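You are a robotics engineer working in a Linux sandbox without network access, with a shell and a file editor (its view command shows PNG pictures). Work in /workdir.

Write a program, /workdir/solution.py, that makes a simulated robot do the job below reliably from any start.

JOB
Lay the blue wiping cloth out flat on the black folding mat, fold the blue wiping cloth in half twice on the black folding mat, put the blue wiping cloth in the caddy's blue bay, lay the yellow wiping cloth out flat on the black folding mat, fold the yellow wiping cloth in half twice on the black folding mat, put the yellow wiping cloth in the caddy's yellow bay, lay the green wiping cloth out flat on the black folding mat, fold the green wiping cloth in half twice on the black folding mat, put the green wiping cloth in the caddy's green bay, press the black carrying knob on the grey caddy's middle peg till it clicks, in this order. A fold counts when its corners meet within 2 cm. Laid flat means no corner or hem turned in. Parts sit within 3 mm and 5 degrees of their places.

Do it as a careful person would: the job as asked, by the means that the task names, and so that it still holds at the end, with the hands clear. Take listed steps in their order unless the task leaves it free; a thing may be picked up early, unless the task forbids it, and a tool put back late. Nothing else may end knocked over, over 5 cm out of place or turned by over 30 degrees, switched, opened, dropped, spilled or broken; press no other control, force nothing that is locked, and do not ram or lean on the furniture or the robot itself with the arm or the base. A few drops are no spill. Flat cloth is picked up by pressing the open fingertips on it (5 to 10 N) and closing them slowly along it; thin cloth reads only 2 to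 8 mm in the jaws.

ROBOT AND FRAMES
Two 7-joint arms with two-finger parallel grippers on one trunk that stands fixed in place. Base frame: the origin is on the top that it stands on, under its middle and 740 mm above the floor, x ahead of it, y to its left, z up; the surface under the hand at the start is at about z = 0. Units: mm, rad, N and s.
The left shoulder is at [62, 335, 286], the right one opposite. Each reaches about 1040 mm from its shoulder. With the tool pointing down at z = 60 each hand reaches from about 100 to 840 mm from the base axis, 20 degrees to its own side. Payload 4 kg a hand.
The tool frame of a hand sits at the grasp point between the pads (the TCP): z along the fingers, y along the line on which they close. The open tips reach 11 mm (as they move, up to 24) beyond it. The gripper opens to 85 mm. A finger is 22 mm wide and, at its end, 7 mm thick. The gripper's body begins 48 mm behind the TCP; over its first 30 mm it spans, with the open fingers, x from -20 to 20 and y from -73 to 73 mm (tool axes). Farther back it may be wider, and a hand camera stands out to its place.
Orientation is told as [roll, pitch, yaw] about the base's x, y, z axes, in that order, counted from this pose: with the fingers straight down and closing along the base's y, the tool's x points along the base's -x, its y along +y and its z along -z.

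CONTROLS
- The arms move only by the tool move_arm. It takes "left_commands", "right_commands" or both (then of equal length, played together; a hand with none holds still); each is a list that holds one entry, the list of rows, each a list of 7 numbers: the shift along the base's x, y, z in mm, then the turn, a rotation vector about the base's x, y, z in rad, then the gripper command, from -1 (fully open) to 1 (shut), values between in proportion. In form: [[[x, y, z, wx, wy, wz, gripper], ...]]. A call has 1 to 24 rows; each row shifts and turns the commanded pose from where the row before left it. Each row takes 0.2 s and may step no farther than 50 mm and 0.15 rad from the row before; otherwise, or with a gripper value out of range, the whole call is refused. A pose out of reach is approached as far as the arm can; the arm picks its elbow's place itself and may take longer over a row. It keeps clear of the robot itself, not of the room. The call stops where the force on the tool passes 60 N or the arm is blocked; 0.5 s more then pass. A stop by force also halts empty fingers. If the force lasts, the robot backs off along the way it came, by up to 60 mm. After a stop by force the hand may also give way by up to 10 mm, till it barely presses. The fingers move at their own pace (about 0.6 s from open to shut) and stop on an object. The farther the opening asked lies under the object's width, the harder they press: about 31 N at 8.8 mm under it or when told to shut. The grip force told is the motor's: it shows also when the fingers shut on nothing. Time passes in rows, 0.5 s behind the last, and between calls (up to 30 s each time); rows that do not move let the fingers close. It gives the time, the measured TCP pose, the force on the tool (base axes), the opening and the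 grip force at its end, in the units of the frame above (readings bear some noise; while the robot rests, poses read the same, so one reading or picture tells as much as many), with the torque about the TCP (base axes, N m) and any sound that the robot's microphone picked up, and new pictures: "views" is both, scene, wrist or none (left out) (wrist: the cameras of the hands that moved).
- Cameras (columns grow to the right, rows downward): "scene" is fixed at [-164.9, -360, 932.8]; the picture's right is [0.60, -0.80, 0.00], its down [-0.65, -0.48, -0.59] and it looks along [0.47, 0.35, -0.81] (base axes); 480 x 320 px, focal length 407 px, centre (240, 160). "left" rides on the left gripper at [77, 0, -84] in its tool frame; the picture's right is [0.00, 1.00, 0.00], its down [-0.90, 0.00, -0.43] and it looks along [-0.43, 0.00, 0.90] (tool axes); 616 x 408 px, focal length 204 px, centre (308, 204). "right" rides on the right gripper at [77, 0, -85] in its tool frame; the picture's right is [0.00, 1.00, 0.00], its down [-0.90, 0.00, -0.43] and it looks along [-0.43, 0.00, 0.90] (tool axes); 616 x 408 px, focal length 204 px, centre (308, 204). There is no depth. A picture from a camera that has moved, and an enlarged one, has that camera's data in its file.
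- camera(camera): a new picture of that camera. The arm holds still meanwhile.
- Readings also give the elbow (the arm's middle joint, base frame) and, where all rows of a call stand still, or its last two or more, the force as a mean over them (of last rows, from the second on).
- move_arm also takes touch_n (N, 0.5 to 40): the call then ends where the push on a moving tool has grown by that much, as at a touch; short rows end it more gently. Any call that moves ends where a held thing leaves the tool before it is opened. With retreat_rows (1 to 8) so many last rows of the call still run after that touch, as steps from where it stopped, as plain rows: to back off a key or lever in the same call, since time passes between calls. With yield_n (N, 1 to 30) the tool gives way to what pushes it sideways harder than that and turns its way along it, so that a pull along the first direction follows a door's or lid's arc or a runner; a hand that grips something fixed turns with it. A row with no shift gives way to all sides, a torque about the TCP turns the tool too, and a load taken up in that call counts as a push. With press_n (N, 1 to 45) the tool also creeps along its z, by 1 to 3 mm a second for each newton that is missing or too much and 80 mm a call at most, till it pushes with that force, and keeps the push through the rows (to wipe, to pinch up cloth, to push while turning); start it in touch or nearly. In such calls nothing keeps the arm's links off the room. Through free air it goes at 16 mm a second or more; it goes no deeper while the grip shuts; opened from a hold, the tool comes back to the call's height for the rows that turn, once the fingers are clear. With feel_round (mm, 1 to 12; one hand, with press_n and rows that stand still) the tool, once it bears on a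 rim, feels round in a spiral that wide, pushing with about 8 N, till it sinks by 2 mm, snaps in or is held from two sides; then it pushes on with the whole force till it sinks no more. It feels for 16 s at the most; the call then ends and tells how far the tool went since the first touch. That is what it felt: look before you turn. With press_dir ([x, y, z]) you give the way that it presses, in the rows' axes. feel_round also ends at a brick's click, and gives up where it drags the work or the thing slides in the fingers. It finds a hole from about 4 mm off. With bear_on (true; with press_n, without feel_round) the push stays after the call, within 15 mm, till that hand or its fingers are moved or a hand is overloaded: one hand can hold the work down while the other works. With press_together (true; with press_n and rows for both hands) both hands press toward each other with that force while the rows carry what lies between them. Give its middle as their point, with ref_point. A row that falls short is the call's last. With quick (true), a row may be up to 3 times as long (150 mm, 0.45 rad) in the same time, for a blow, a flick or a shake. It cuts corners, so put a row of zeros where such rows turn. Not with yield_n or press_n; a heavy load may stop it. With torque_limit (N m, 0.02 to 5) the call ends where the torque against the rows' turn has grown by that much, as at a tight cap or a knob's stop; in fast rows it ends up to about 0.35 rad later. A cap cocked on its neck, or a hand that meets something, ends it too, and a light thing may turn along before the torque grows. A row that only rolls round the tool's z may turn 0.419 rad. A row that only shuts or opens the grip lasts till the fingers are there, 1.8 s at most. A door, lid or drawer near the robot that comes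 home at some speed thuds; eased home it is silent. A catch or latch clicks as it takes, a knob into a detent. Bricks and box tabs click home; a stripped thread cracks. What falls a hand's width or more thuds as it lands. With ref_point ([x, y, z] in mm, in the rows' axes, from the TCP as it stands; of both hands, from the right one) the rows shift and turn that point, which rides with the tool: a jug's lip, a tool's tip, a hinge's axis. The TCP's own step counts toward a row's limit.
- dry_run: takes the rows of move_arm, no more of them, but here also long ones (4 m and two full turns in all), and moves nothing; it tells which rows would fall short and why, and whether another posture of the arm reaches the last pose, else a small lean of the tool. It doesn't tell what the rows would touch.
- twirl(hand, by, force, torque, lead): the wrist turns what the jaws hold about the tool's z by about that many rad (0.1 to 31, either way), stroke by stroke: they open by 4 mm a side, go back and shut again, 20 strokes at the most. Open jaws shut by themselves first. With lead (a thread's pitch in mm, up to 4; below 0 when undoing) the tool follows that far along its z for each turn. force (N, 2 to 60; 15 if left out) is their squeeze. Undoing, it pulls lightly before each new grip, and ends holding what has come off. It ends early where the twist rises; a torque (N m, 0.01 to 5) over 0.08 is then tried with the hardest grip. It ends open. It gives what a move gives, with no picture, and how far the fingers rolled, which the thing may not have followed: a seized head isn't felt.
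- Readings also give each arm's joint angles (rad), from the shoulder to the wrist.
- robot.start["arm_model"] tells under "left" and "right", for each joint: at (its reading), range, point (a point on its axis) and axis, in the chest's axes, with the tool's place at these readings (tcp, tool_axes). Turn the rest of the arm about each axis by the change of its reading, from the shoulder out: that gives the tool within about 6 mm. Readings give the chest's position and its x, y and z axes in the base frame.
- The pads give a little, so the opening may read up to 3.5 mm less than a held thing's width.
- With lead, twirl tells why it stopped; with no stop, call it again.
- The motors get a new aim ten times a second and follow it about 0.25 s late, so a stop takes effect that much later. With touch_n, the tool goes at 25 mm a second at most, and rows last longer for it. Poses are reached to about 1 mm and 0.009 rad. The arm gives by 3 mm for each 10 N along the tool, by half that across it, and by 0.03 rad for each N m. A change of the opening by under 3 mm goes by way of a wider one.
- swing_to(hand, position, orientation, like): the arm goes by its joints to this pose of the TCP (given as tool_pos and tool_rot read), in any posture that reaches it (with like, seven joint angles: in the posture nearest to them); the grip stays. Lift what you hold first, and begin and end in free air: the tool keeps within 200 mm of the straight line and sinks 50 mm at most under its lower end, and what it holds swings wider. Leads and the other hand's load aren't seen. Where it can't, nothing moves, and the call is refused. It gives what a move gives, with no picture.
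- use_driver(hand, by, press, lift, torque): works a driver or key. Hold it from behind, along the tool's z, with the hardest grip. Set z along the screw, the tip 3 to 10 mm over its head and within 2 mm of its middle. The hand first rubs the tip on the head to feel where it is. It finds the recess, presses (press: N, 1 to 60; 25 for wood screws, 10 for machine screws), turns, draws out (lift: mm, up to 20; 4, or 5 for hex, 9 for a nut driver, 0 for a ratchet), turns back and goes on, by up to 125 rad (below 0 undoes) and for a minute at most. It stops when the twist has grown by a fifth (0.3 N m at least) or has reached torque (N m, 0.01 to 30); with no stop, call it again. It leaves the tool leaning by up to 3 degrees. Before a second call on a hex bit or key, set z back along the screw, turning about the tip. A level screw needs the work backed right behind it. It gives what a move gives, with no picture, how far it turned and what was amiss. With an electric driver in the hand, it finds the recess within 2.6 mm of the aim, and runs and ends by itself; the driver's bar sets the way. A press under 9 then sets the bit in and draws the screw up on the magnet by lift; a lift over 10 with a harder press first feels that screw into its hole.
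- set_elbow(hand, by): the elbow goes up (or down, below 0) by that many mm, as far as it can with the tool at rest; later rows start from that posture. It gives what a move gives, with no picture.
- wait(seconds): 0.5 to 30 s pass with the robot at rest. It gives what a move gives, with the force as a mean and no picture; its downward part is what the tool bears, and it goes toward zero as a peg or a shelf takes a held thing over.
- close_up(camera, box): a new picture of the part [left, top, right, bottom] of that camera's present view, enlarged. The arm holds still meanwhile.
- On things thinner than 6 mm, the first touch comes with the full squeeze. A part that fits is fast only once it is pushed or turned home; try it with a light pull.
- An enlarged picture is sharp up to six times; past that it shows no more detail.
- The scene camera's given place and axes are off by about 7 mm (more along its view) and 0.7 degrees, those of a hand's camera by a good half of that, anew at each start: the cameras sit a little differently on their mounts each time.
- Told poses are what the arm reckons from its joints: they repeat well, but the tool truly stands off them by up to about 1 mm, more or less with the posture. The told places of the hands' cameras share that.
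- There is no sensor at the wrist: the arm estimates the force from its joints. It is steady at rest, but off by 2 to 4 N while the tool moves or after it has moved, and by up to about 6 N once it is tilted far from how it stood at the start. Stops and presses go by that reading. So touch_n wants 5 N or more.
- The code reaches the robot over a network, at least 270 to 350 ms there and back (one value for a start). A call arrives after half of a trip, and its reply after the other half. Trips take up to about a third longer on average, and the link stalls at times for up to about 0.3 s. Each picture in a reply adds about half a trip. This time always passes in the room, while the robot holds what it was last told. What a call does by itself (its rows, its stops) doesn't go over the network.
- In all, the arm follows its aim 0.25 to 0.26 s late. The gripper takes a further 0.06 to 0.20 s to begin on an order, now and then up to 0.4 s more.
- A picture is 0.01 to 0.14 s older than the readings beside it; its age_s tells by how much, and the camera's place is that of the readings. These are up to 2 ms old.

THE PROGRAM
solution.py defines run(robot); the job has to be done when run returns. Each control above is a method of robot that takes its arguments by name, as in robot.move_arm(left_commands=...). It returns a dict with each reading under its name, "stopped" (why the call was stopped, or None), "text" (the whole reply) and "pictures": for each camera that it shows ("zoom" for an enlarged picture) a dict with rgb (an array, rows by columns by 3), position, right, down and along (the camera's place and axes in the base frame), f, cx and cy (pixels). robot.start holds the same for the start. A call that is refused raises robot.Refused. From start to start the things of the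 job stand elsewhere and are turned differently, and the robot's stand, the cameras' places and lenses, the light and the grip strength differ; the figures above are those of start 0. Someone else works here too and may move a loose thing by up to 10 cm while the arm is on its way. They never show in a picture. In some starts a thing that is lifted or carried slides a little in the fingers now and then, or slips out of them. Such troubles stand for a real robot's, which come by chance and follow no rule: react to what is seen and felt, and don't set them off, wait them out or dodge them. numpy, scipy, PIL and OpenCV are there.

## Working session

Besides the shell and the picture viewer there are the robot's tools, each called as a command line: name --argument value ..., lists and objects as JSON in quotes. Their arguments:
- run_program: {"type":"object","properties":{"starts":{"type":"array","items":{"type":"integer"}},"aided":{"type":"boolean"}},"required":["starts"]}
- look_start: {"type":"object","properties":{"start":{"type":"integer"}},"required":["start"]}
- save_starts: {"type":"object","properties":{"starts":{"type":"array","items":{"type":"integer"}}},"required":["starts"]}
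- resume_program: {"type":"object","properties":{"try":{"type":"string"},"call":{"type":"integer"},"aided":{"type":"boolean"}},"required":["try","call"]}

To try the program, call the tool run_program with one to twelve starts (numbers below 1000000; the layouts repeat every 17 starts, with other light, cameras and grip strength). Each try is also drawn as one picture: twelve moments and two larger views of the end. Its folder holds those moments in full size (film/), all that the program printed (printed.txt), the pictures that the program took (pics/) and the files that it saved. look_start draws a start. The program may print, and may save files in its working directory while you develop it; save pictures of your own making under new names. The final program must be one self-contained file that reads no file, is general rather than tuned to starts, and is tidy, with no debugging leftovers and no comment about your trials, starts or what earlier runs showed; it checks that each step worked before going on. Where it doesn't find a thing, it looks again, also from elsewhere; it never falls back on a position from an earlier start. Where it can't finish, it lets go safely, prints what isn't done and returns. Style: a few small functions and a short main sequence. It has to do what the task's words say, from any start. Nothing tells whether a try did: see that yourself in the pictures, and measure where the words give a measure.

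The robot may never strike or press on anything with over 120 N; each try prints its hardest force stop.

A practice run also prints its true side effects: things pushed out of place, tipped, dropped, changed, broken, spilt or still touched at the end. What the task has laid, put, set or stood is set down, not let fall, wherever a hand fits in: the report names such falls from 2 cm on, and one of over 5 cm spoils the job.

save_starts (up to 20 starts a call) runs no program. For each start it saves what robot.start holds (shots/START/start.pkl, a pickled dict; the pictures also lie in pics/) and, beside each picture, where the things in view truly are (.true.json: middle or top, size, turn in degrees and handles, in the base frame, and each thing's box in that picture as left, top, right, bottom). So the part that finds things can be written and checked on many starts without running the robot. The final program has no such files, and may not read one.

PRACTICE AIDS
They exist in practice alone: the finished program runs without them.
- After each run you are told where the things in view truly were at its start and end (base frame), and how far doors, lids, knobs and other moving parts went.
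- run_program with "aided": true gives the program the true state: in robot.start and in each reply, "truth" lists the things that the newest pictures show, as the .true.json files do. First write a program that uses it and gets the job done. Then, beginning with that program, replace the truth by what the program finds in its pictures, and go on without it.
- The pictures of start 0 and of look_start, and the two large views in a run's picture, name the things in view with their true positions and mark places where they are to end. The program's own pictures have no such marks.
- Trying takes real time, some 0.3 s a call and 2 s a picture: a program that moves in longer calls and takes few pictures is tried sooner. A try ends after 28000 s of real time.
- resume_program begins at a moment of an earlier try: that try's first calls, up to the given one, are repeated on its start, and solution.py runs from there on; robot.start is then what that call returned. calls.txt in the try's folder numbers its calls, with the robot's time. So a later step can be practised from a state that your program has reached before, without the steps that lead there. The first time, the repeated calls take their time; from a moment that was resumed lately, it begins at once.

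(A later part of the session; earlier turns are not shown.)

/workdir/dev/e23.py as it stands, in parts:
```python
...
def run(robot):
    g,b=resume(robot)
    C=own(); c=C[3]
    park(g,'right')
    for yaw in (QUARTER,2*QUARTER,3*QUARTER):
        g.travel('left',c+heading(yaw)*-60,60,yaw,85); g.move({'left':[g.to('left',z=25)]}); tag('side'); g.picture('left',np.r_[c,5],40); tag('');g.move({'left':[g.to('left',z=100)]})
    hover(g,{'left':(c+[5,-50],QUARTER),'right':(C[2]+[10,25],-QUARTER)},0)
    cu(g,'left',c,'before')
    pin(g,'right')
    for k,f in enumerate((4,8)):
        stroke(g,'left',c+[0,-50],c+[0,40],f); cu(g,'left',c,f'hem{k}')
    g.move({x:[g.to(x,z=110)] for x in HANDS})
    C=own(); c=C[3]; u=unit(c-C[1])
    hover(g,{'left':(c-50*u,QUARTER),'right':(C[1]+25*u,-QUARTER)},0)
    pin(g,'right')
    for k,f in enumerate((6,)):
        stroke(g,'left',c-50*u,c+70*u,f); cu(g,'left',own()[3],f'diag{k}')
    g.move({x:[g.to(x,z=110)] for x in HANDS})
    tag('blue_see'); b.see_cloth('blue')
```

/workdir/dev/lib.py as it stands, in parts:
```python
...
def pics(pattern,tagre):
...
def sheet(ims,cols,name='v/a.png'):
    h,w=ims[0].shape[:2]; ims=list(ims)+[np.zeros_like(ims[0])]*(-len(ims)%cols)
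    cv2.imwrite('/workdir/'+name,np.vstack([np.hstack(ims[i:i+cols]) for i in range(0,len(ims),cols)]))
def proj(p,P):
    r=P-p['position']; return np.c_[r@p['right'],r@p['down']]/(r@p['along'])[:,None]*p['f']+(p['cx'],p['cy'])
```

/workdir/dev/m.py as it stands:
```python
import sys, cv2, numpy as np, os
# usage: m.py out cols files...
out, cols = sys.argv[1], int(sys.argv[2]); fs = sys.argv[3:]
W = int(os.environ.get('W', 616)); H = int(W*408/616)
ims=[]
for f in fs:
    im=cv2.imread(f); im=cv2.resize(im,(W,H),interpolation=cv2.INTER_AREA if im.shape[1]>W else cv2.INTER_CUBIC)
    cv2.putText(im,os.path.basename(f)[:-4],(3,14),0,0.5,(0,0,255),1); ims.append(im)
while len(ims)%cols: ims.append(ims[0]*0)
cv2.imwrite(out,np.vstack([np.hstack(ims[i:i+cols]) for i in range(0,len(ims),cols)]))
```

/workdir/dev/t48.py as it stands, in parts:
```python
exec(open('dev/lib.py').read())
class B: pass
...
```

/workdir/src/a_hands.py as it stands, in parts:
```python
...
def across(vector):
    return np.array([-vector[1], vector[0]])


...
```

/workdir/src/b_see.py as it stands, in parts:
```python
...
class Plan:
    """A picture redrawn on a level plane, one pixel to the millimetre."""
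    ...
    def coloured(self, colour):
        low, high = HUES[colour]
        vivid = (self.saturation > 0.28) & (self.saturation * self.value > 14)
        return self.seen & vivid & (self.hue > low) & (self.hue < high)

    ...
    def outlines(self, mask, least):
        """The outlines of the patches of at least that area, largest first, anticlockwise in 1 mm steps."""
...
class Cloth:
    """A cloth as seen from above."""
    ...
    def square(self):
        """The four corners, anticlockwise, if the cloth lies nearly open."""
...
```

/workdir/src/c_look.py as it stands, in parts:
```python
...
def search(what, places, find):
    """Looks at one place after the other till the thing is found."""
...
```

View /workdir/v/a.png

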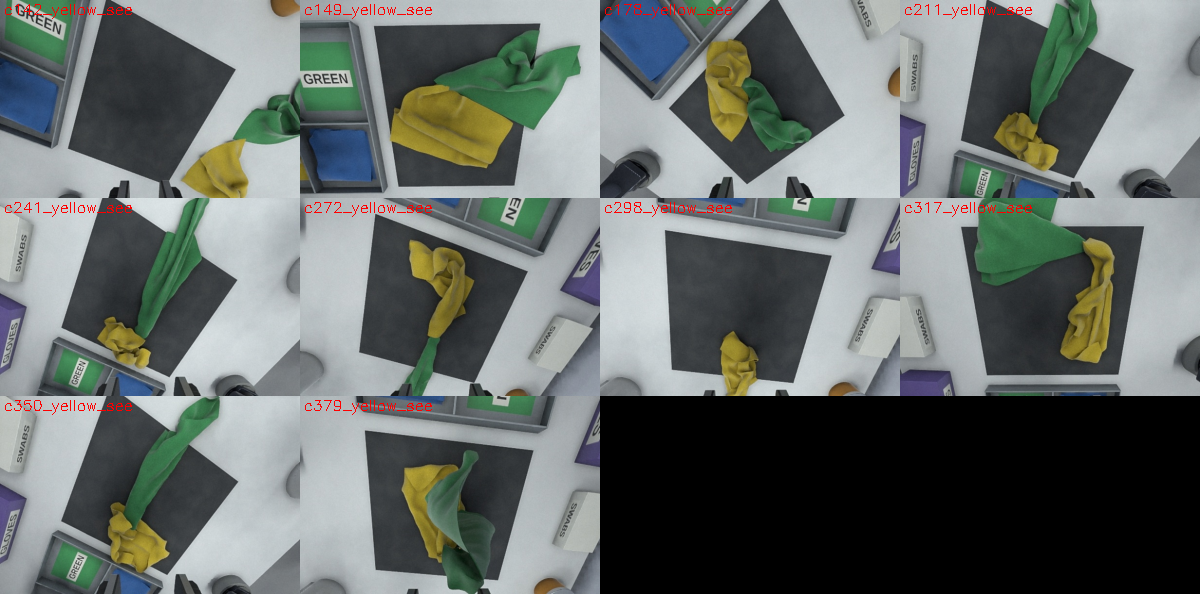

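```bash
cd /workdir && ls -d runs/*_start{6,23,40,57,74} | tr '\n' ' '; for d in $(ls -d runs/*_start{6,23,40,57}); do if grep -q "yellow_see\|green_see" $d/log.txt 2>/dev/null; then echo; echo -n "$d: "; grep "ACT\|FAILED\|EXC" $d/log.txt | sed 's/ *ACT //; s/ *FAILED \(.\{0,44\}\).*/[\1]/; s/smooth./s/; s/lift/L/; s/draw/D/' | tr '\n' ' '; fi; done; echo; L=runs/104_start74/log.txt; awk '/^#365 /,/^#402 /' $L | grep "ACT\|TRUTH\|PINCH" | cut -c1-150;  W=400 python3 dev/m.py v/a.png 3 runs/104_start74/c{365,375,392,401}_yellow_see.jpg runs/104_start74/c414_yellow_fold.jpg runs/104_start74/c439_yellow_see.jpg; ls shots | tr '\n' ' '
```

```text
runs/012_start6 runs/032_start6 runs/034_start6 runs/045_start6 runs/056_start23 runs/059_start23 runs/060_start23 runs/061_start23 runs/062_start23 runs/063_start23 runs/064_start23 runs/065_start23 runs/066_start23 runs/067_start23 runs/068_start23 runs/069_start23 runs/070_start23 runs/071_start23 runs/072_start23 runs/073_start23 runs/074_start23 runs/075_start23 runs/076_start23 runs/077_start23 runs/078_start23 runs/079_start23 runs/080_start23 runs/081_start23 runs/082_start23 runs/083_start23 runs/084_start6 runs/085_start23 runs/085_start6 runs/086_start6 runs/087_start6 runs/088_start23 runs/089_start23 runs/090_start23 runs/090_start6 runs/092_start23 runs/092_start6 runs/095_start23 runs/095_start6 runs/096_start23 runs/096_start6 runs/102_start57 runs/103_start57 runs/104_start74 
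runs/056_start23: L 10 1 L 10 1 fold 1 44 stow 12 7 1.15 1.17 D 60 L 10 1 L 10 1 L 10 1 L 10 1 L 10 1 L 10 1 L 10 1 L 10 1 L 10 1 L 10 1 L 10 1 top 2 26 1 top 3 20 1 s0 L 10 1 L 10 1 
runs/084_start6: L 10 1 L 10 1 s1 top 3 6 1 fold 12 stow O 21 [the blue cloth does not lie folded in its ba] D 60 L 10 1 top 0 15 1 top 1 19 1 s1 L 10 1 [a move was stopped: stopped in row 7 (right ] L 10 1 top 1 19 1 top 2 16 1 s0 under 2 11 1 s0 L 10 1 L 10 1 [the fingers did not get the cloth] L 10 1 s1 top 1 14 1 top 2 12 1 s0 L 10 1 [the yellow cloth would not lie flat] D 60 L 10 1 L 10 1 L 10 1 L 10 1 [a move was stopped: stopped in row 3 (left h] 
runs/089_start23: L 10 1 L 10 1 s1 fold 1.50 stow 13 20 42 D 60 L 10 1 L 10 1 L 10 1 s1 s0 L 10 1 [a hand lost its hold or was stopped on the w] L 10 1 L 10 1 s1 s0 top 3 17 1 s1 under 3 11 1 L 10 1 L 10 1 L 10 1 top 3 15 1 s1 L 10 1 [the yellow cloth would not lie flat] s0 s1 top 3 4 0 s0 top 2 36 1 s1 fold 1.50 [a corner of the yellow cloth is not where it] L 10 1 [a hand lost its hold or was stopped on the w] L 10 1 
runs/102_start57: L L s0 fold 2 stow y D L [a hand lost its hold or was stopped on the w] L [a hand lost its hold or was stopped on the w] D L D L L L L [a hand lost its hold or was stopped on the w] L L L L L L L s1 top 2 15 1 s0 [the yellow cloth would not lie flat] top 2 26 1 L L L L L L L L 
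   TRUTH yellow see [[242,34,3],[272,-208,19],[467,-191,13],[475,30,3]] open 0.84 top 32 spread 318 c [368,-79,8] t 1070
   ACT clear
   PINCHED [2.9] [24]
   TRUTH yellow up [[308,-1,3],[215,-226,3],[344,-275,139],[417,-162,9]] open 0.57 top 140 spread 276 c [331,-165,28] t 1086
   TRUTH yellow see [[308,-3,3],[214,-227,3],[341,-327,1],[421,-162,6]] open 0.61 top 39 spread 325 c [331,-172,10] t 1096
   ACT lift
   PINCHED [1.9,1.9] [21,28]
   TRUTH yellow up [[418,37,283],[420,-204,282],[399,-209,67],[414,20,76]] open 0.13 top 297 spread 246 c [413,-88,187] t 1129
   TRUTH yellow see [[250,37,3],[247,-205,3],[470,-194,17],[474,31,3]] open 0.89 top 28 spread 327 c [354,-85,6] t 1161
   ACT smooth 0
   TRUTH yellow see [[244,44,3],[233,-197,3],[471,-194,13],[482,40,3]] open 0.95 top 26 spread 343 c [358,-80,5] t 1176
   ACT fold 2
0 1 10 11 12 13 14 15 16 2 3 4 5 6 7 8 9 ls: cannot access 'runs/*_start40': No such file or directory
ls: cannot access 'runs/*_start40': No such file or directory
```

View /workdir/v/a.png

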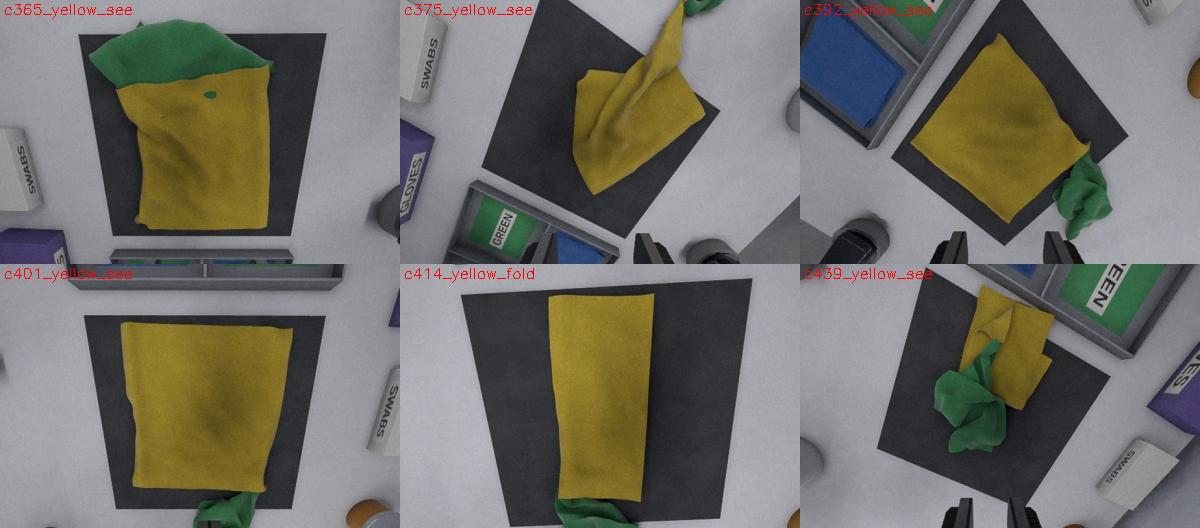

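```bash
cd /workdir && cat > dev/t49.py <<'E'
exec(open('dev/lib.py').read())
ims=[]
for d,n,t,p,T,r in pics('105_start84','blue_see'):
    if len(ims)<18:
        pl=Plan(p,np.array([360.,-85]),150); im=np.uint8(np.clip(pl.rgb*1.8,0,255))[:,:,::-1].copy(); im=cv2.resize(im,(220,220),interpolation=cv2.INTER_AREA); cv2.putText(im,str(n),(90,110),0,.5,(0,0,255)); ims.append(im)
sheet(ims,6)
E
python3 dev/t49.py; grep "ACT\|SQUARE" runs/105_start84/log.txt | head -42 | cut -c1-220; grep -n "STOWED\|STAGGER\|OVER\|FOLDED\|CLAMP\|LOST\|left the" runs/105_start92/log.txt runs/105_start89/log.txt | cut -c14-150 | head -50; W=330 python3 dev/m.py v/b.png 4 $(ls runs/105_start92/c*_blue_fold.jpg | tail -2) runs/105_start92/c*_blue_bay.jpg runs/105_start95/c*_blue_bay.jpg $(for d in 056_start23 084_start6 089_start23 102_start57; do ls runs/$d/c*yellow_see.jpg | sed -n 2p; done)
```

```text
   ACT lift
   ACT lift
   ACT lift
   SQUARE 3 [239,236,242,245] [334,346] [4,6,10,11] 0.96 0.08 dent 4.41 [[116,2,12,12],[86,2,2,1],[92,2,2,2],[81,1,-5,10]]
   ACT top 0 12 1
   SQUARE 3 [234,247,242,246] [338,347] [9,8,13,14] 0.98 0.07 dent 3.96 [[124,1,7,11],[81,3,1,2],[92,2,2,1],[79,1,-2,6]]
   ACT smooth 0
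   SQUARE 3 [245,246,245,247] [345,350] [3.01,2.98,2.95,5.31] 1.00 0.08 dent 2.01 [[125,1,11,17],[86,2,2,0],[96,1,2,2],[81,1,-2,4]]
   ACT under 0 10 0
   SQUARE 3 [242,244,245,245] [341,349] [7,8,13,14] 0.99 0.08 dent 2.48 [[129,1,13,18],[83,2,1,2],[100,1,3,2],[78,2,-1,3]]
   ACT smooth 0
   SQUARE 3 [246,248,245,248] [347,350] [3.65,1.58,2.48,4.53] 1.00 0.07 dent 2.45 [[129,1,13,19],[90,1,1,1],[96,1,4,3],[76,3,-2,5]]
   ACT lift
   SQUARE 2 [243,234,246,224] [332,338] [20,4,24,19] 0.96 0.15 dent 4.15 [[93,1,4,4],[74,3,3,8],[118,1,1,6],[128,1,12,18]]
   ACT smooth 0
   SQUARE 3 [249,244,235,237] [346,336] [3,3,8,12] 0.96 0.16 dent 2.50 [[89,1,2,1],[94,2,3,2],[104,1,2,2],[128,1,13,17]]
   ACT top 3 13 1
   SQUARE 3 [247,244,236,238] [347,335] [3,3,9,13] 0.96 0.16 dent 2.49 [[89,2,2,1],[95,2,3,1],[106,1,3,3],[127,1,12,17]]
   ACT smooth 1
   SQUARE 3 [248,245,244,244] [349,344] [5.03,1.48,1.48,1.86] 1.00 0.15 dent 2.48 [[89,1,2,2],[92,2,3,2],[93,1,2,0],[122,1,11,17]]
   ACT under 3 10 1
   SQUARE 3 [247,246,243,241] [349,342] [8,12,13,7] 0.99 0.11 dent 1.99 [[89,2,1,1],[91,2,3,1],[99,1,2,2],[129,1,15,19]]
   ACT smooth 1
   SQUARE 3 [248,247,244,242] [350,344] [4.69,2.27,2.98,1.31] 1.00 0.17 dent 1.99 [[85,2,0,2],[91,2,3,2],[94,1,2,2],[125,1,13,18]]
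   ACT lift
   SQUARE 2 [245,242,246,220] [332,341] [20,8,31,18] 0.97 0.21 dent 4.31 [[93,1,3,4],[91,3,4,2],[132,2,1,12],[125,1,13,17]]
   ACT top 3 12 1
   SQUARE 2 [247,241,245,218] [333,340] [20,8,32,15] 0.97 0.30 dent 3.74 [[93,1,3,3],[94,2,5,3],[155,0,3,18],[124,1,14,17]]
   ACT smooth 0
   SQUARE 3 [244,243,245,242] [353,336] [2,8,17,18] 0.97 0.18 dent 2.00 [[90,1,1,1],[97,1,4,3],[70,0,-4,4],[136,0,11,19]]
   ACT smooth 1
   SQUARE 3 [249,246,248,246] [354,345] [5.07,0.57,3.76,1.69] 1.00 0.22 dent 1.55 [[87,1,1,1],[95,1,4,3],[73,0,-4,4],[130,1,11,17]]
   ACT under 3 11 1
   SQUARE 3 [248,246,249,243] [355,342] [9,11,12,7] 0.99 0.12 dent 1.99 [[87,2,0,3],[95,1,4,3],[69,1,-3,5],[132,1,14,18]]
   ACT smooth 1
   SQUARE 3 [248,246,249,246] [355,344] [7.12,1.69,4.03,4.03] 1.00 0.20 dent 2.13 [[90,1,1,1],[95,1,4,3],[70,1,-4,5],[126,1,11,16]]
   ACT lift
   SQUARE 3 [248,233,256,233] [342,344] [8,6,8,10] 0.95 0.14 dent 4.37 [[130,1,19,28],[81,2,-1,5],[72,2,-1,7],[82,1,-1,3]]
   ACT top 0 19 1
   SQUARE 3 [244,231,252,231] [335,343] [7,10,7,7] 0.98 0.14 dent 2.42 [[131,0,10,15],[105,1,7,8],[89,2,1,5],[79,1,-1,3]]
   ACT smooth 0
   SQUARE 3 [249,241,247,246] [349,345] [1,6.65,7.85,7.86] 1.01 0.09 dent 1.50 [[119,1,12,18],[104,2,7,6],[101,2,2,2],[84,1,-3,4]]
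t92/log.txt:162:   FOLDED [125,255] 0.96 -0.01 [349,-89] 50.61
t92/log.txt:178:   CLAMP 2.00 [326,-199]
t92/log.txt:188:   OVER [2.26,5.4]
t92/log.txt:202:   FOLDED [129,127] 0.96 -0.02 [353,-32] 26.12
t92/log.txt:203:   STAGGER [4,15]
t92/log.txt:219:   CLAMP 2.30 [397,-46]
t92/log.txt:221:   LOST [2.3] [39]
t92/log.txt:235:   FOLDED [116,124] 0.76 -0.25 [309,-34] 18.10
t92/log.txt:566:   FOLDED [124,254] 0.97 -0.01 [350,-84] 50.83
t92/log.txt:582:   CLAMP 2.00 [329,-188]
t92/log.txt:592:   OVER [1.67,4.77]
t92/log.txt:603:   FOLDED [129,128] 0.97 0.00 [352,-27] 26.75
t92/log.txt:604:   STAGGER [20,5]
t92/log.txt:819:   FOLDED [124,253] 0.96 -0.01 [349,-87] 50.34
t92/log.txt:835:   CLAMP 2.00 [328,-196]
t92/log.txt:845:   OVER [2.59,5.21]
t92/log.txt:856:   FOLDED [129,128] 0.96 0.00 [354,-30] 26.29
t92/log.txt:857:   STAGGER [5,10]
t92/log.txt:873:   FOLDED [129,128] 0.95 0.00 [350,-27] 26.12
t92/log.txt:874:   STAGGER [4,9]
t92/log.txt:889:   CLAMP 2.30 [397,-36]
t92/log.txt:899:   STAGGER [8,3]
t92/log.txt:900:   STOWED [127,126] 0.92 [2.61,-1.51] 1.00 0.04
t92/log.txt:901:   STAGGER [8,3]
t89/log.txt:47:   TEXT stopped in row 11 (right hand): the held thing left the tool; the commanded pose is now the measured one
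t89/log.txt:50:   LOST [2,0] [27,22]
t89/log.txt:91:   TEXT stopped in row 3 (right hand): the held thing left the tool; the commanded pose is now the measured one
t89/log.txt:92:   LOST [2.9,0] [12,21]
t89/log.txt:151:   FOLDED [126,255] 0.95 0.04 [345,-94] 50.62
t89/log.txt:167:   CLAMP 2.00 [329,-202]
t89/log.txt:177:   OVER [0,10]
t89/log.txt:191:   FOLDED [129,129] 0.95 -0.02 [349,-31] 26.18
t89/log.txt:192:   STAGGER [10,12]
t89/log.txt:208:   CLAMP 2.30 [401,-49]
t89/log.txt:210:   LOST [2.3] [20]
t89/log.txt:224:   FOLDED [99,129] 0.87 -0.10 [298,-34] 18.58
t89/log.txt:371:   FOLDED [125,255] 0.96 -0.02 [348,-85] 51.14
t89/log.txt:387:   CLAMP 2.00 [323,-186]
t89/log.txt:397:   OVER [-3,9]
t89/log.txt:408:   FOLDED [130,131] 0.94 -0.02 [351,-15] 26.68
t89/log.txt:409:   STAGGER [4,13]
t89/log.txt:424:   CLAMP 2.30 [396,-23]
t89/log.txt:434:   STAGGER [7,3]
t89/log.txt:435:   STOWED [127,129] 0.94 [0.11,2.72] 1.00 0.02
t89/log.txt:436:   STAGGER [7,3]
t89/log.txt:517:   FOLDED [128,256] 0.97 0.05 [347,-92] 52.95
t89/log.txt:533:   CLAMP 2.00 [330,-203]
t89/log.txt:543:   OVER [3,10]
t89/log.txt:554:   FOLDED [129,130] 0.96 0.03 [346,-34] 26.99
t89/log.txt:555:   STAGGER [4,4]
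```

View /workdir/v/a.png

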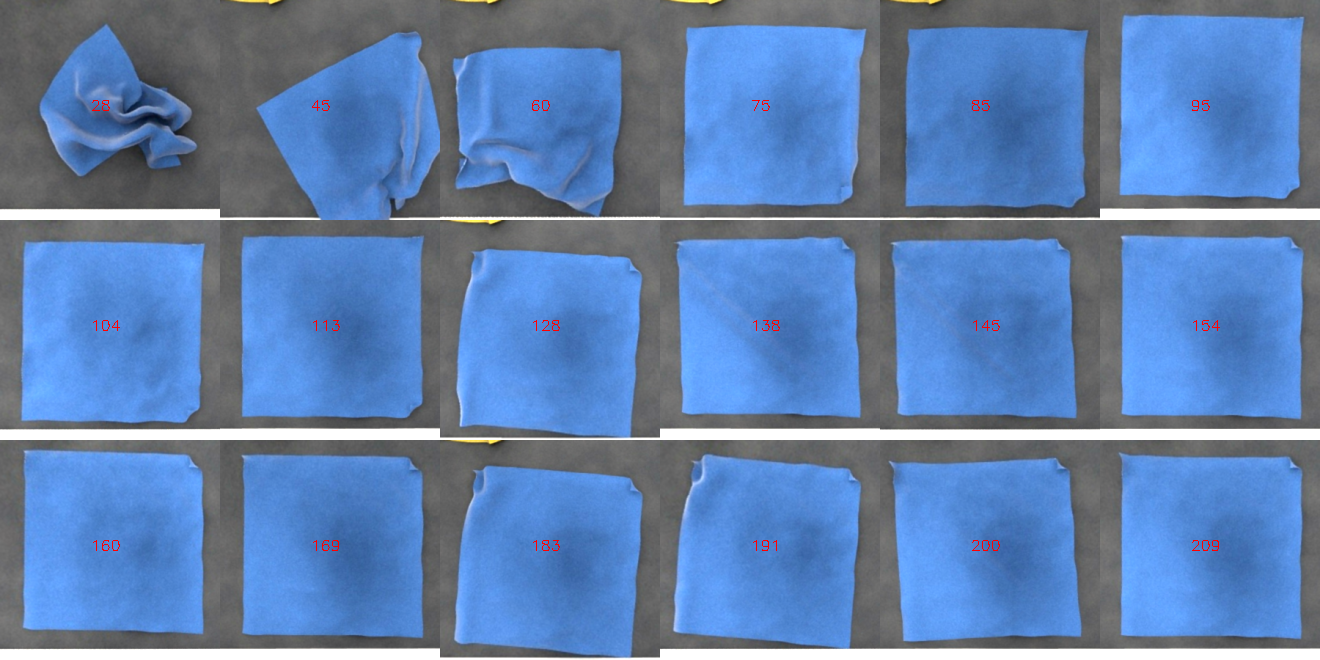

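View /workdir/v/b.png

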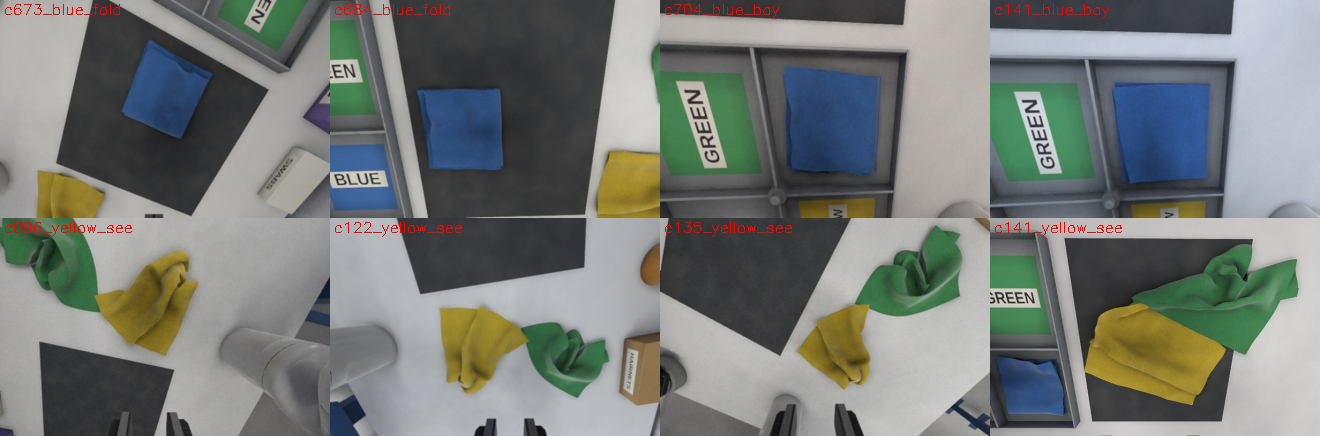

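```bash
cd /workdir && sed -n 204,228p runs/105_start92/log.txt | sed 's/ e\[[-0-9,]*\]//g' | cut -c1-200; sed -n 196,216p runs/105_start89/log.txt | sed 's/ e\[[-0-9,]*\]//g'| cut -c1-200; sed -n 858,896p runs/105_start92/log.txt | sed 's/ e\[[-0-9,]*\]//g' | cut -c1-200
```

```text
   ACT stow y
#162 [510] t=455.3 swing  l=[457,206,174] y-1.6 F[0,0,0] o=23.7/0.0
#163 [513] t=460.6 swing  r=[414,-94,174] y-2.4 F[3,0,0] o=0.0/31.4
#164 [514] t=461.9 move_  r=[418,-99,114] y-2.4 F[1,-1,0] o=30.0/0.0
#165 [526] t=467.6 move_  r=[416,-96,26] y-2.4 F[0,0,3] o=1.6/41.2
   GRIP 1.60
#166 [531] t=469.4 move_  r=[405,-91,75] y-2.5 F[1,0,0] o=1.6/40.8
#167 [536] t=471.3 move_  l=[456,-26,90] y-1.6 F[0,0,0] o=59.5/0.0
#168 [537] t=471.3 close corner 
   CORNER [420,12] [414,21]
#169 [542] t=473.8 move_  l=[428,-47,45] y-1.9 F[0,0,0] o=59.5/0.0
#170 [549] t=476.7 move_  l=[388,-45,46] y-1.6 F[0,-1,-1] o=59.5/0.1
#171 [558] t=479.7 move_  l=[413,-47,28] y-1.6 F[0,-3,2] o=2.9/41.0 r=[404,-102,32] y-2.5 F[0,0,6] o=1.6/40.7
#172 [569] t=483.7 move_  r=[422,-136,112] y-2.5 F[0,1,0] o=24.4/0.1
#173 [576] t=486.5 move_  r=[322,-162,183] y-2.4 F[2,1,0] o=24.4/0.0
   CLAMP 2.30 [397,-46]
#174 [587] t=490.0 move_  l=[332,-38,185] y-1.6 F[13,5,-19] o=2.3/39.4
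   LOST [2.3] [39]
   FAILED a hand lost its hold or was stopped on the way
#175 [592] t=491.6 move_  l=[325,-45,102] y-1.6 F[0,0,0] o=2.3/38.8
#176 [603] t=494.9 move_  l=[326,-45,42] y-1.6 F[0,-1,2] o=2.3/38.6
#177 [609] t=497.6 move_  l=[327,-45,142] y-1.6 F[0,-2,-1] o=44.5/0.0
#178 [610] t=499.4 move_ bay r=[322,-292,184] y-2.4 F[1,1,0] o=24.4/0.0
#179 [611] t=500.7 move_ bay r=[420,-400,224] y-2.7 F[0,0,-1] o=24.4/0.0
#180 [618] t=512.1 swing bay l=[476,368,173] y1.6 F[0,-1,0] o=44.5/0.0
#147 [561] t=416.0 move_  r=[415,-100,114] y-2.4 F[0,-1,1] o=30.1/0.0
#148 [573] t=421.6 move_  r=[412,-97,25] y-2.4 F[2,0,6] o=1.6/25.6
   GRIP 1.60
#149 [577] t=423.2 move_  r=[400,-91,76] y-2.5 F[3,0,2] o=1.6/25.5
#150 [583] t=425.8 move_  l=[452,-27,91] y-1.6 F[2,2,0] o=59.9/0.0
#151 [584] t=425.8 close corner 
   CORNER [424,9] [409,20]
#152 [589] t=428.2 move_  l=[433,-47,45] y-1.9 F[3,4,0] o=59.9/0.2
#153 [598] t=431.7 move_  l=[390,-51,45] y-1.6 F[2,1,0] o=59.9/0.2
#154 [608] t=434.6 move_  l=[415,-49,27] y-1.6 F[0,1,1] o=3.2/22.4 r=[404,-104,32] y-2.5 F[6,1,10] o=1.6/25.1
#155 [617] t=437.2 move_  r=[414,-135,112] y-2.5 F[2,0,3] o=23.9/0.1
#156 [626] t=439.8 move_  r=[319,-162,185] y-2.4 F[-1,-1,0] o=23.9/0.1
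   CLAMP 2.30 [401,-49]
#157 [640] t=443.3 move_  l=[335,-40,187] y-1.5 F[15,7,-15] o=2.3/20.5
   LOST [2.3] [20]
   FAILED a hand lost its hold or was stopped on the way
#158 [646] t=444.9 move_  l=[328,-48,100] y-1.6 F[1,0,0] o=2.3/20.7
#159 [656] t=448.1 move_  l=[329,-47,42] y-1.6 F[0,0,0] o=2.3/20.5
#160 [662] t=450.8 move_  l=[329,-48,142] y-1.6 F[1,0,0] o=44.5/0.0
#161 [663] t=452.3 move_ bay r=[319,-292,184] y-2.4 F[-1,0,0] o=23.9/0.0
#162 [664] t=453.6 move_ bay r=[420,-401,224] y-2.7 F[0,-2,0] o=23.9/0.1
   ACT stow y
#674 [2909] t=1893.5 swing  l=[454,210,174] y-1.6 F[0,0,-1] o=24.4/0.0
#675 [2910] t=1895.4 move_  r=[422,-93,113] y-2.4 F[0,0,0] o=29.6/0.1
#676 [2922] t=1901.9 move_  r=[420,-91,25] y-2.4 F[1,0,0] o=0.0/31.0
   GRIP 0.00
#677 [2927] t=1904.6 move_  r=[419,-92,125] y-2.4 F[0,0,-1] o=16.4/0.1
   FAILED the fingers did not get the fold
#678 [2928] t=1906.7 move_ bay r=[420,-400,224] y3.1 F[0,0,0] o=16.4/0.0
#679 [2933] t=1917.0 swing bay l=[475,368,173] y1.6 F[1,-1,0] o=24.4/0.1
#680 [2934] t=1917.0 close bay 
   disc 0.89
#681 [2936] t=1920.3 move_ bay l=[360,238,331] y1.6 F[1,0,-1] o=24.4/0.0
#682 [2936] t=1920.3 close bay 
#683 [2938] t=1923.7 move_ blue_fold r=[332,-85,330] y3.1 F[0,0,1] o=16.4/0.1
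#684 [2939] t=1923.7 close blue_fold 
   FOLDED [129,128] 0.95 0.00 [350,-27] 26.12
   STAGGER [4,9]
   ACT stow y
#685 [2944] t=1934.4 swing  l=[451,212,173] y-1.6 F[0,-2,0] o=24.4/0.0
#686 [2945] t=1936.2 move_  r=[416,-94,112] y-2.4 F[1,-1,-1] o=29.6/0.1
#687 [2956] t=1941.8 move_  r=[412,-87,26] y-2.4 F[0,1,3] o=2.0/31.5
   GRIP 2.00
#688 [2964] t=1944.4 move_  r=[399,-81,76] y-2.5 F[0,0,0] o=2.0/30.5
#689 [2971] t=1946.5 move_  l=[455,-17,90] y-1.6 F[1,0,-1] o=60.5/0.1
#690 [2974] t=1946.5 close corner 
   CORNER [419,22] [413,28]
#691 [2981] t=1949.0 move_  l=[429,-36,45] y-1.8 F[2,1,0] o=60.5/0.0
#692 [2991] t=1951.9 move_  l=[387,-36,46] y-1.6 F[0,-1,-1] o=60.5/0.1
#693 [3004] t=1954.8 move_  l=[411,-37,28] y-1.6 F[-3,-2,0] o=2.3/40.8 r=[402,-94,30] y-2.5 F[4,1,1] o=2.0/31.0
#694 [3015] t=1958.3 move_  r=[415,-128,114] y-2.5 F[1,-2,-2] o=24.1/0.1
#695 [3022] t=1961.0 move_  r=[319,-155,183] y-2.4 F[0,0,1] o=24.1/0.0
   CLAMP 2.30 [397,-36]
#696 [3034] t=1964.4 move_  l=[332,-29,188] y-1.5 F[11,5,-15] o=2.3/41.2
#697 [3038] t=1966.1 move_  r=[320,-286,180] y-2.4 F[1,0,-1] o=24.1/0.1
#698 [3042] t=1967.5 move_  r=[420,-400,224] y-2.7 F[0,1,1] o=24.1/0.0
#699 [3063] t=1973.4 move_  l=[275,276,154] y-3.1 F[1,0,0] o=2.3/40.4
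#700 [3080] t=1978.5 move_  l=[275,119,34] y3.1 F[1,1,2] o=2.3/40.8
#701 [3088] t=1981.2 move_  l=[274,120,133] y3.1 F[1,0,-1] o=20.0/0.0
#702 [3097] t=1986.4 move_  l=[325,203,83] y-3.1 F[1,-1,0] o=0.0/32.6
```

```bash
cd /workdir; cat > dev/t49.py <<'E'
exec(open('dev/lib.py').read())
ims=[]; L=open('runs/105_start84/log.txt').read()
for d,n,t,p,T,r in pics('105_start84','blue_see'):
    pl=Plan(p,np.array([360.,-85]),200); c=Cloth(pl,pl.outlines(pl.coloured('blue')&(pl.points[...,1]<80),1500)[0]); q=c.square()
    if not q or len(ims)>=40: continue
    k=max(q,key=lambda k:k.missing); a=re.search(rf'#{n} .*?ACT (\w+)',L,re.S)
    u=np.arange(-30,30,.4); P=(k.front+10*k.inward)+u[None,:,None]*across(k.inward)+u[:,None,None]*k.inward
    px=np.float32(proj(p,np.c_[P.reshape(-1,2),np.full(len(u)**2,4)])).reshape(len(u),len(u),2)-.5
    im=np.uint8(np.clip(cv2.remap(np.ascontiguousarray(p['rgb'][:,:,::-1]),px,None,cv2.INTER_CUBIC)*1.7,0,255)); cv2.putText(im,f'{n} {a and a[1]}',(2,145),0,.45,(0,0,255)); ims.append(im)
sheet(ims,8)
E
python3 dev/t49.py; awk '/^#138 /,/^#145 /' runs/105_start84/log.txt | cut -c1-150; cat dev/h.py
```

```text
#138 [419] t=369.3 close blue_see 
   SQUARE 3 [249,244,235,237] [346,336] [3,3,8,12] 0.96 0.16 dent 2.50 [[89,1,2,1],[94,2,3,2],[104,1,2,2],[128,1,13,17]]
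   ACT top 3 13 1
#139 [420] t=371.5 move_  r=[440,-171,114] y-2.4 F[0,-1,1] o=0.0/27.1 e[255,-278]
#140 [421] t=373.1 move_  r=[440,-171,28] y-2.4 F[1,0,1] o=0.0/26.4 e[308,-244]
#141 [430] t=378.8 move_  r=[459,-192,24] y-2.4 F[0,0,7] o=56.4/1.2 e[322,-266]
#142 [432] t=379.8 move_  r=[459,-192,24] y-2.4 F[0,0,6] o=56.0/1.3 e[322,-265]
#143 [436] t=383.4 move_  r=[462,-196,82] y-2.4 F[1,0,0] o=0.0/24.3 e[284,-283]
#144 [438] t=385.0 move_ blue_see r=[347,-97,330] y-2.4 F[1,0,1] o=0.0/23.9 e[122,-310]
#145 [438] t=385.0 close blue_see 
def fake(robot,mx,right,near,left):
    hands=Hands(robot); b=Bench.__new__(Bench); b.hands=hands; b.knob=None; b.stowed=[]
    b.mat=Box(np.array([mx,-95.])+np.array([[166,150],[-166,150],[-166,-150],[166,-150.]])); b.work=b.mat.centre + np.clip([360, -85] - b.mat.centre, -12, [25, 10])
    b.caddy=np.array([mx,248.]); b.axes=np.eye(2); b.bays=dict(blue=np.array([-82.5,-82.5]),yellow=np.array([-82.5,82.5]),green=np.array([82.5,-82.5]))
    hands.camera_error['right'][0]=right; hands.camera_error['right'][1]=[-near[1],near[0],0]; hands.camera_error['left'][0]=left
    for h in HANDS: hands.aim[h][6]=hands.opening(h); hands.aim[h][3]=wrist_yaw(h,hands.place(h),hands.aim[h][3])
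    return hands,b
def cs(): return np.array(true(_ST['name'])['own_corners'],float)
def sp(): return int(np.linalg.norm(cs()[:,None]-cs(),axis=2).max())
def scene(hands,point,half=40):
    r=np.array(point,float)-(-164.9,-360,932.8); A=np.array([[.6,-.8,0],[-.65,-.48,-.59],[.47,.35,-.81]])@r; u=(240,160)+407*A[:2]/A[2]
    tag('s'); hands.robot.close_up(camera='scene',box=[int(v) for v in np.r_[u-(half,half*2/3),u+(half,half*2/3)]]); tag('')
def snap(hands,hand='right',r=70):
    tag('z'); hands.picture(hand,hands.measured(hand)[:3],r); tag('')
```

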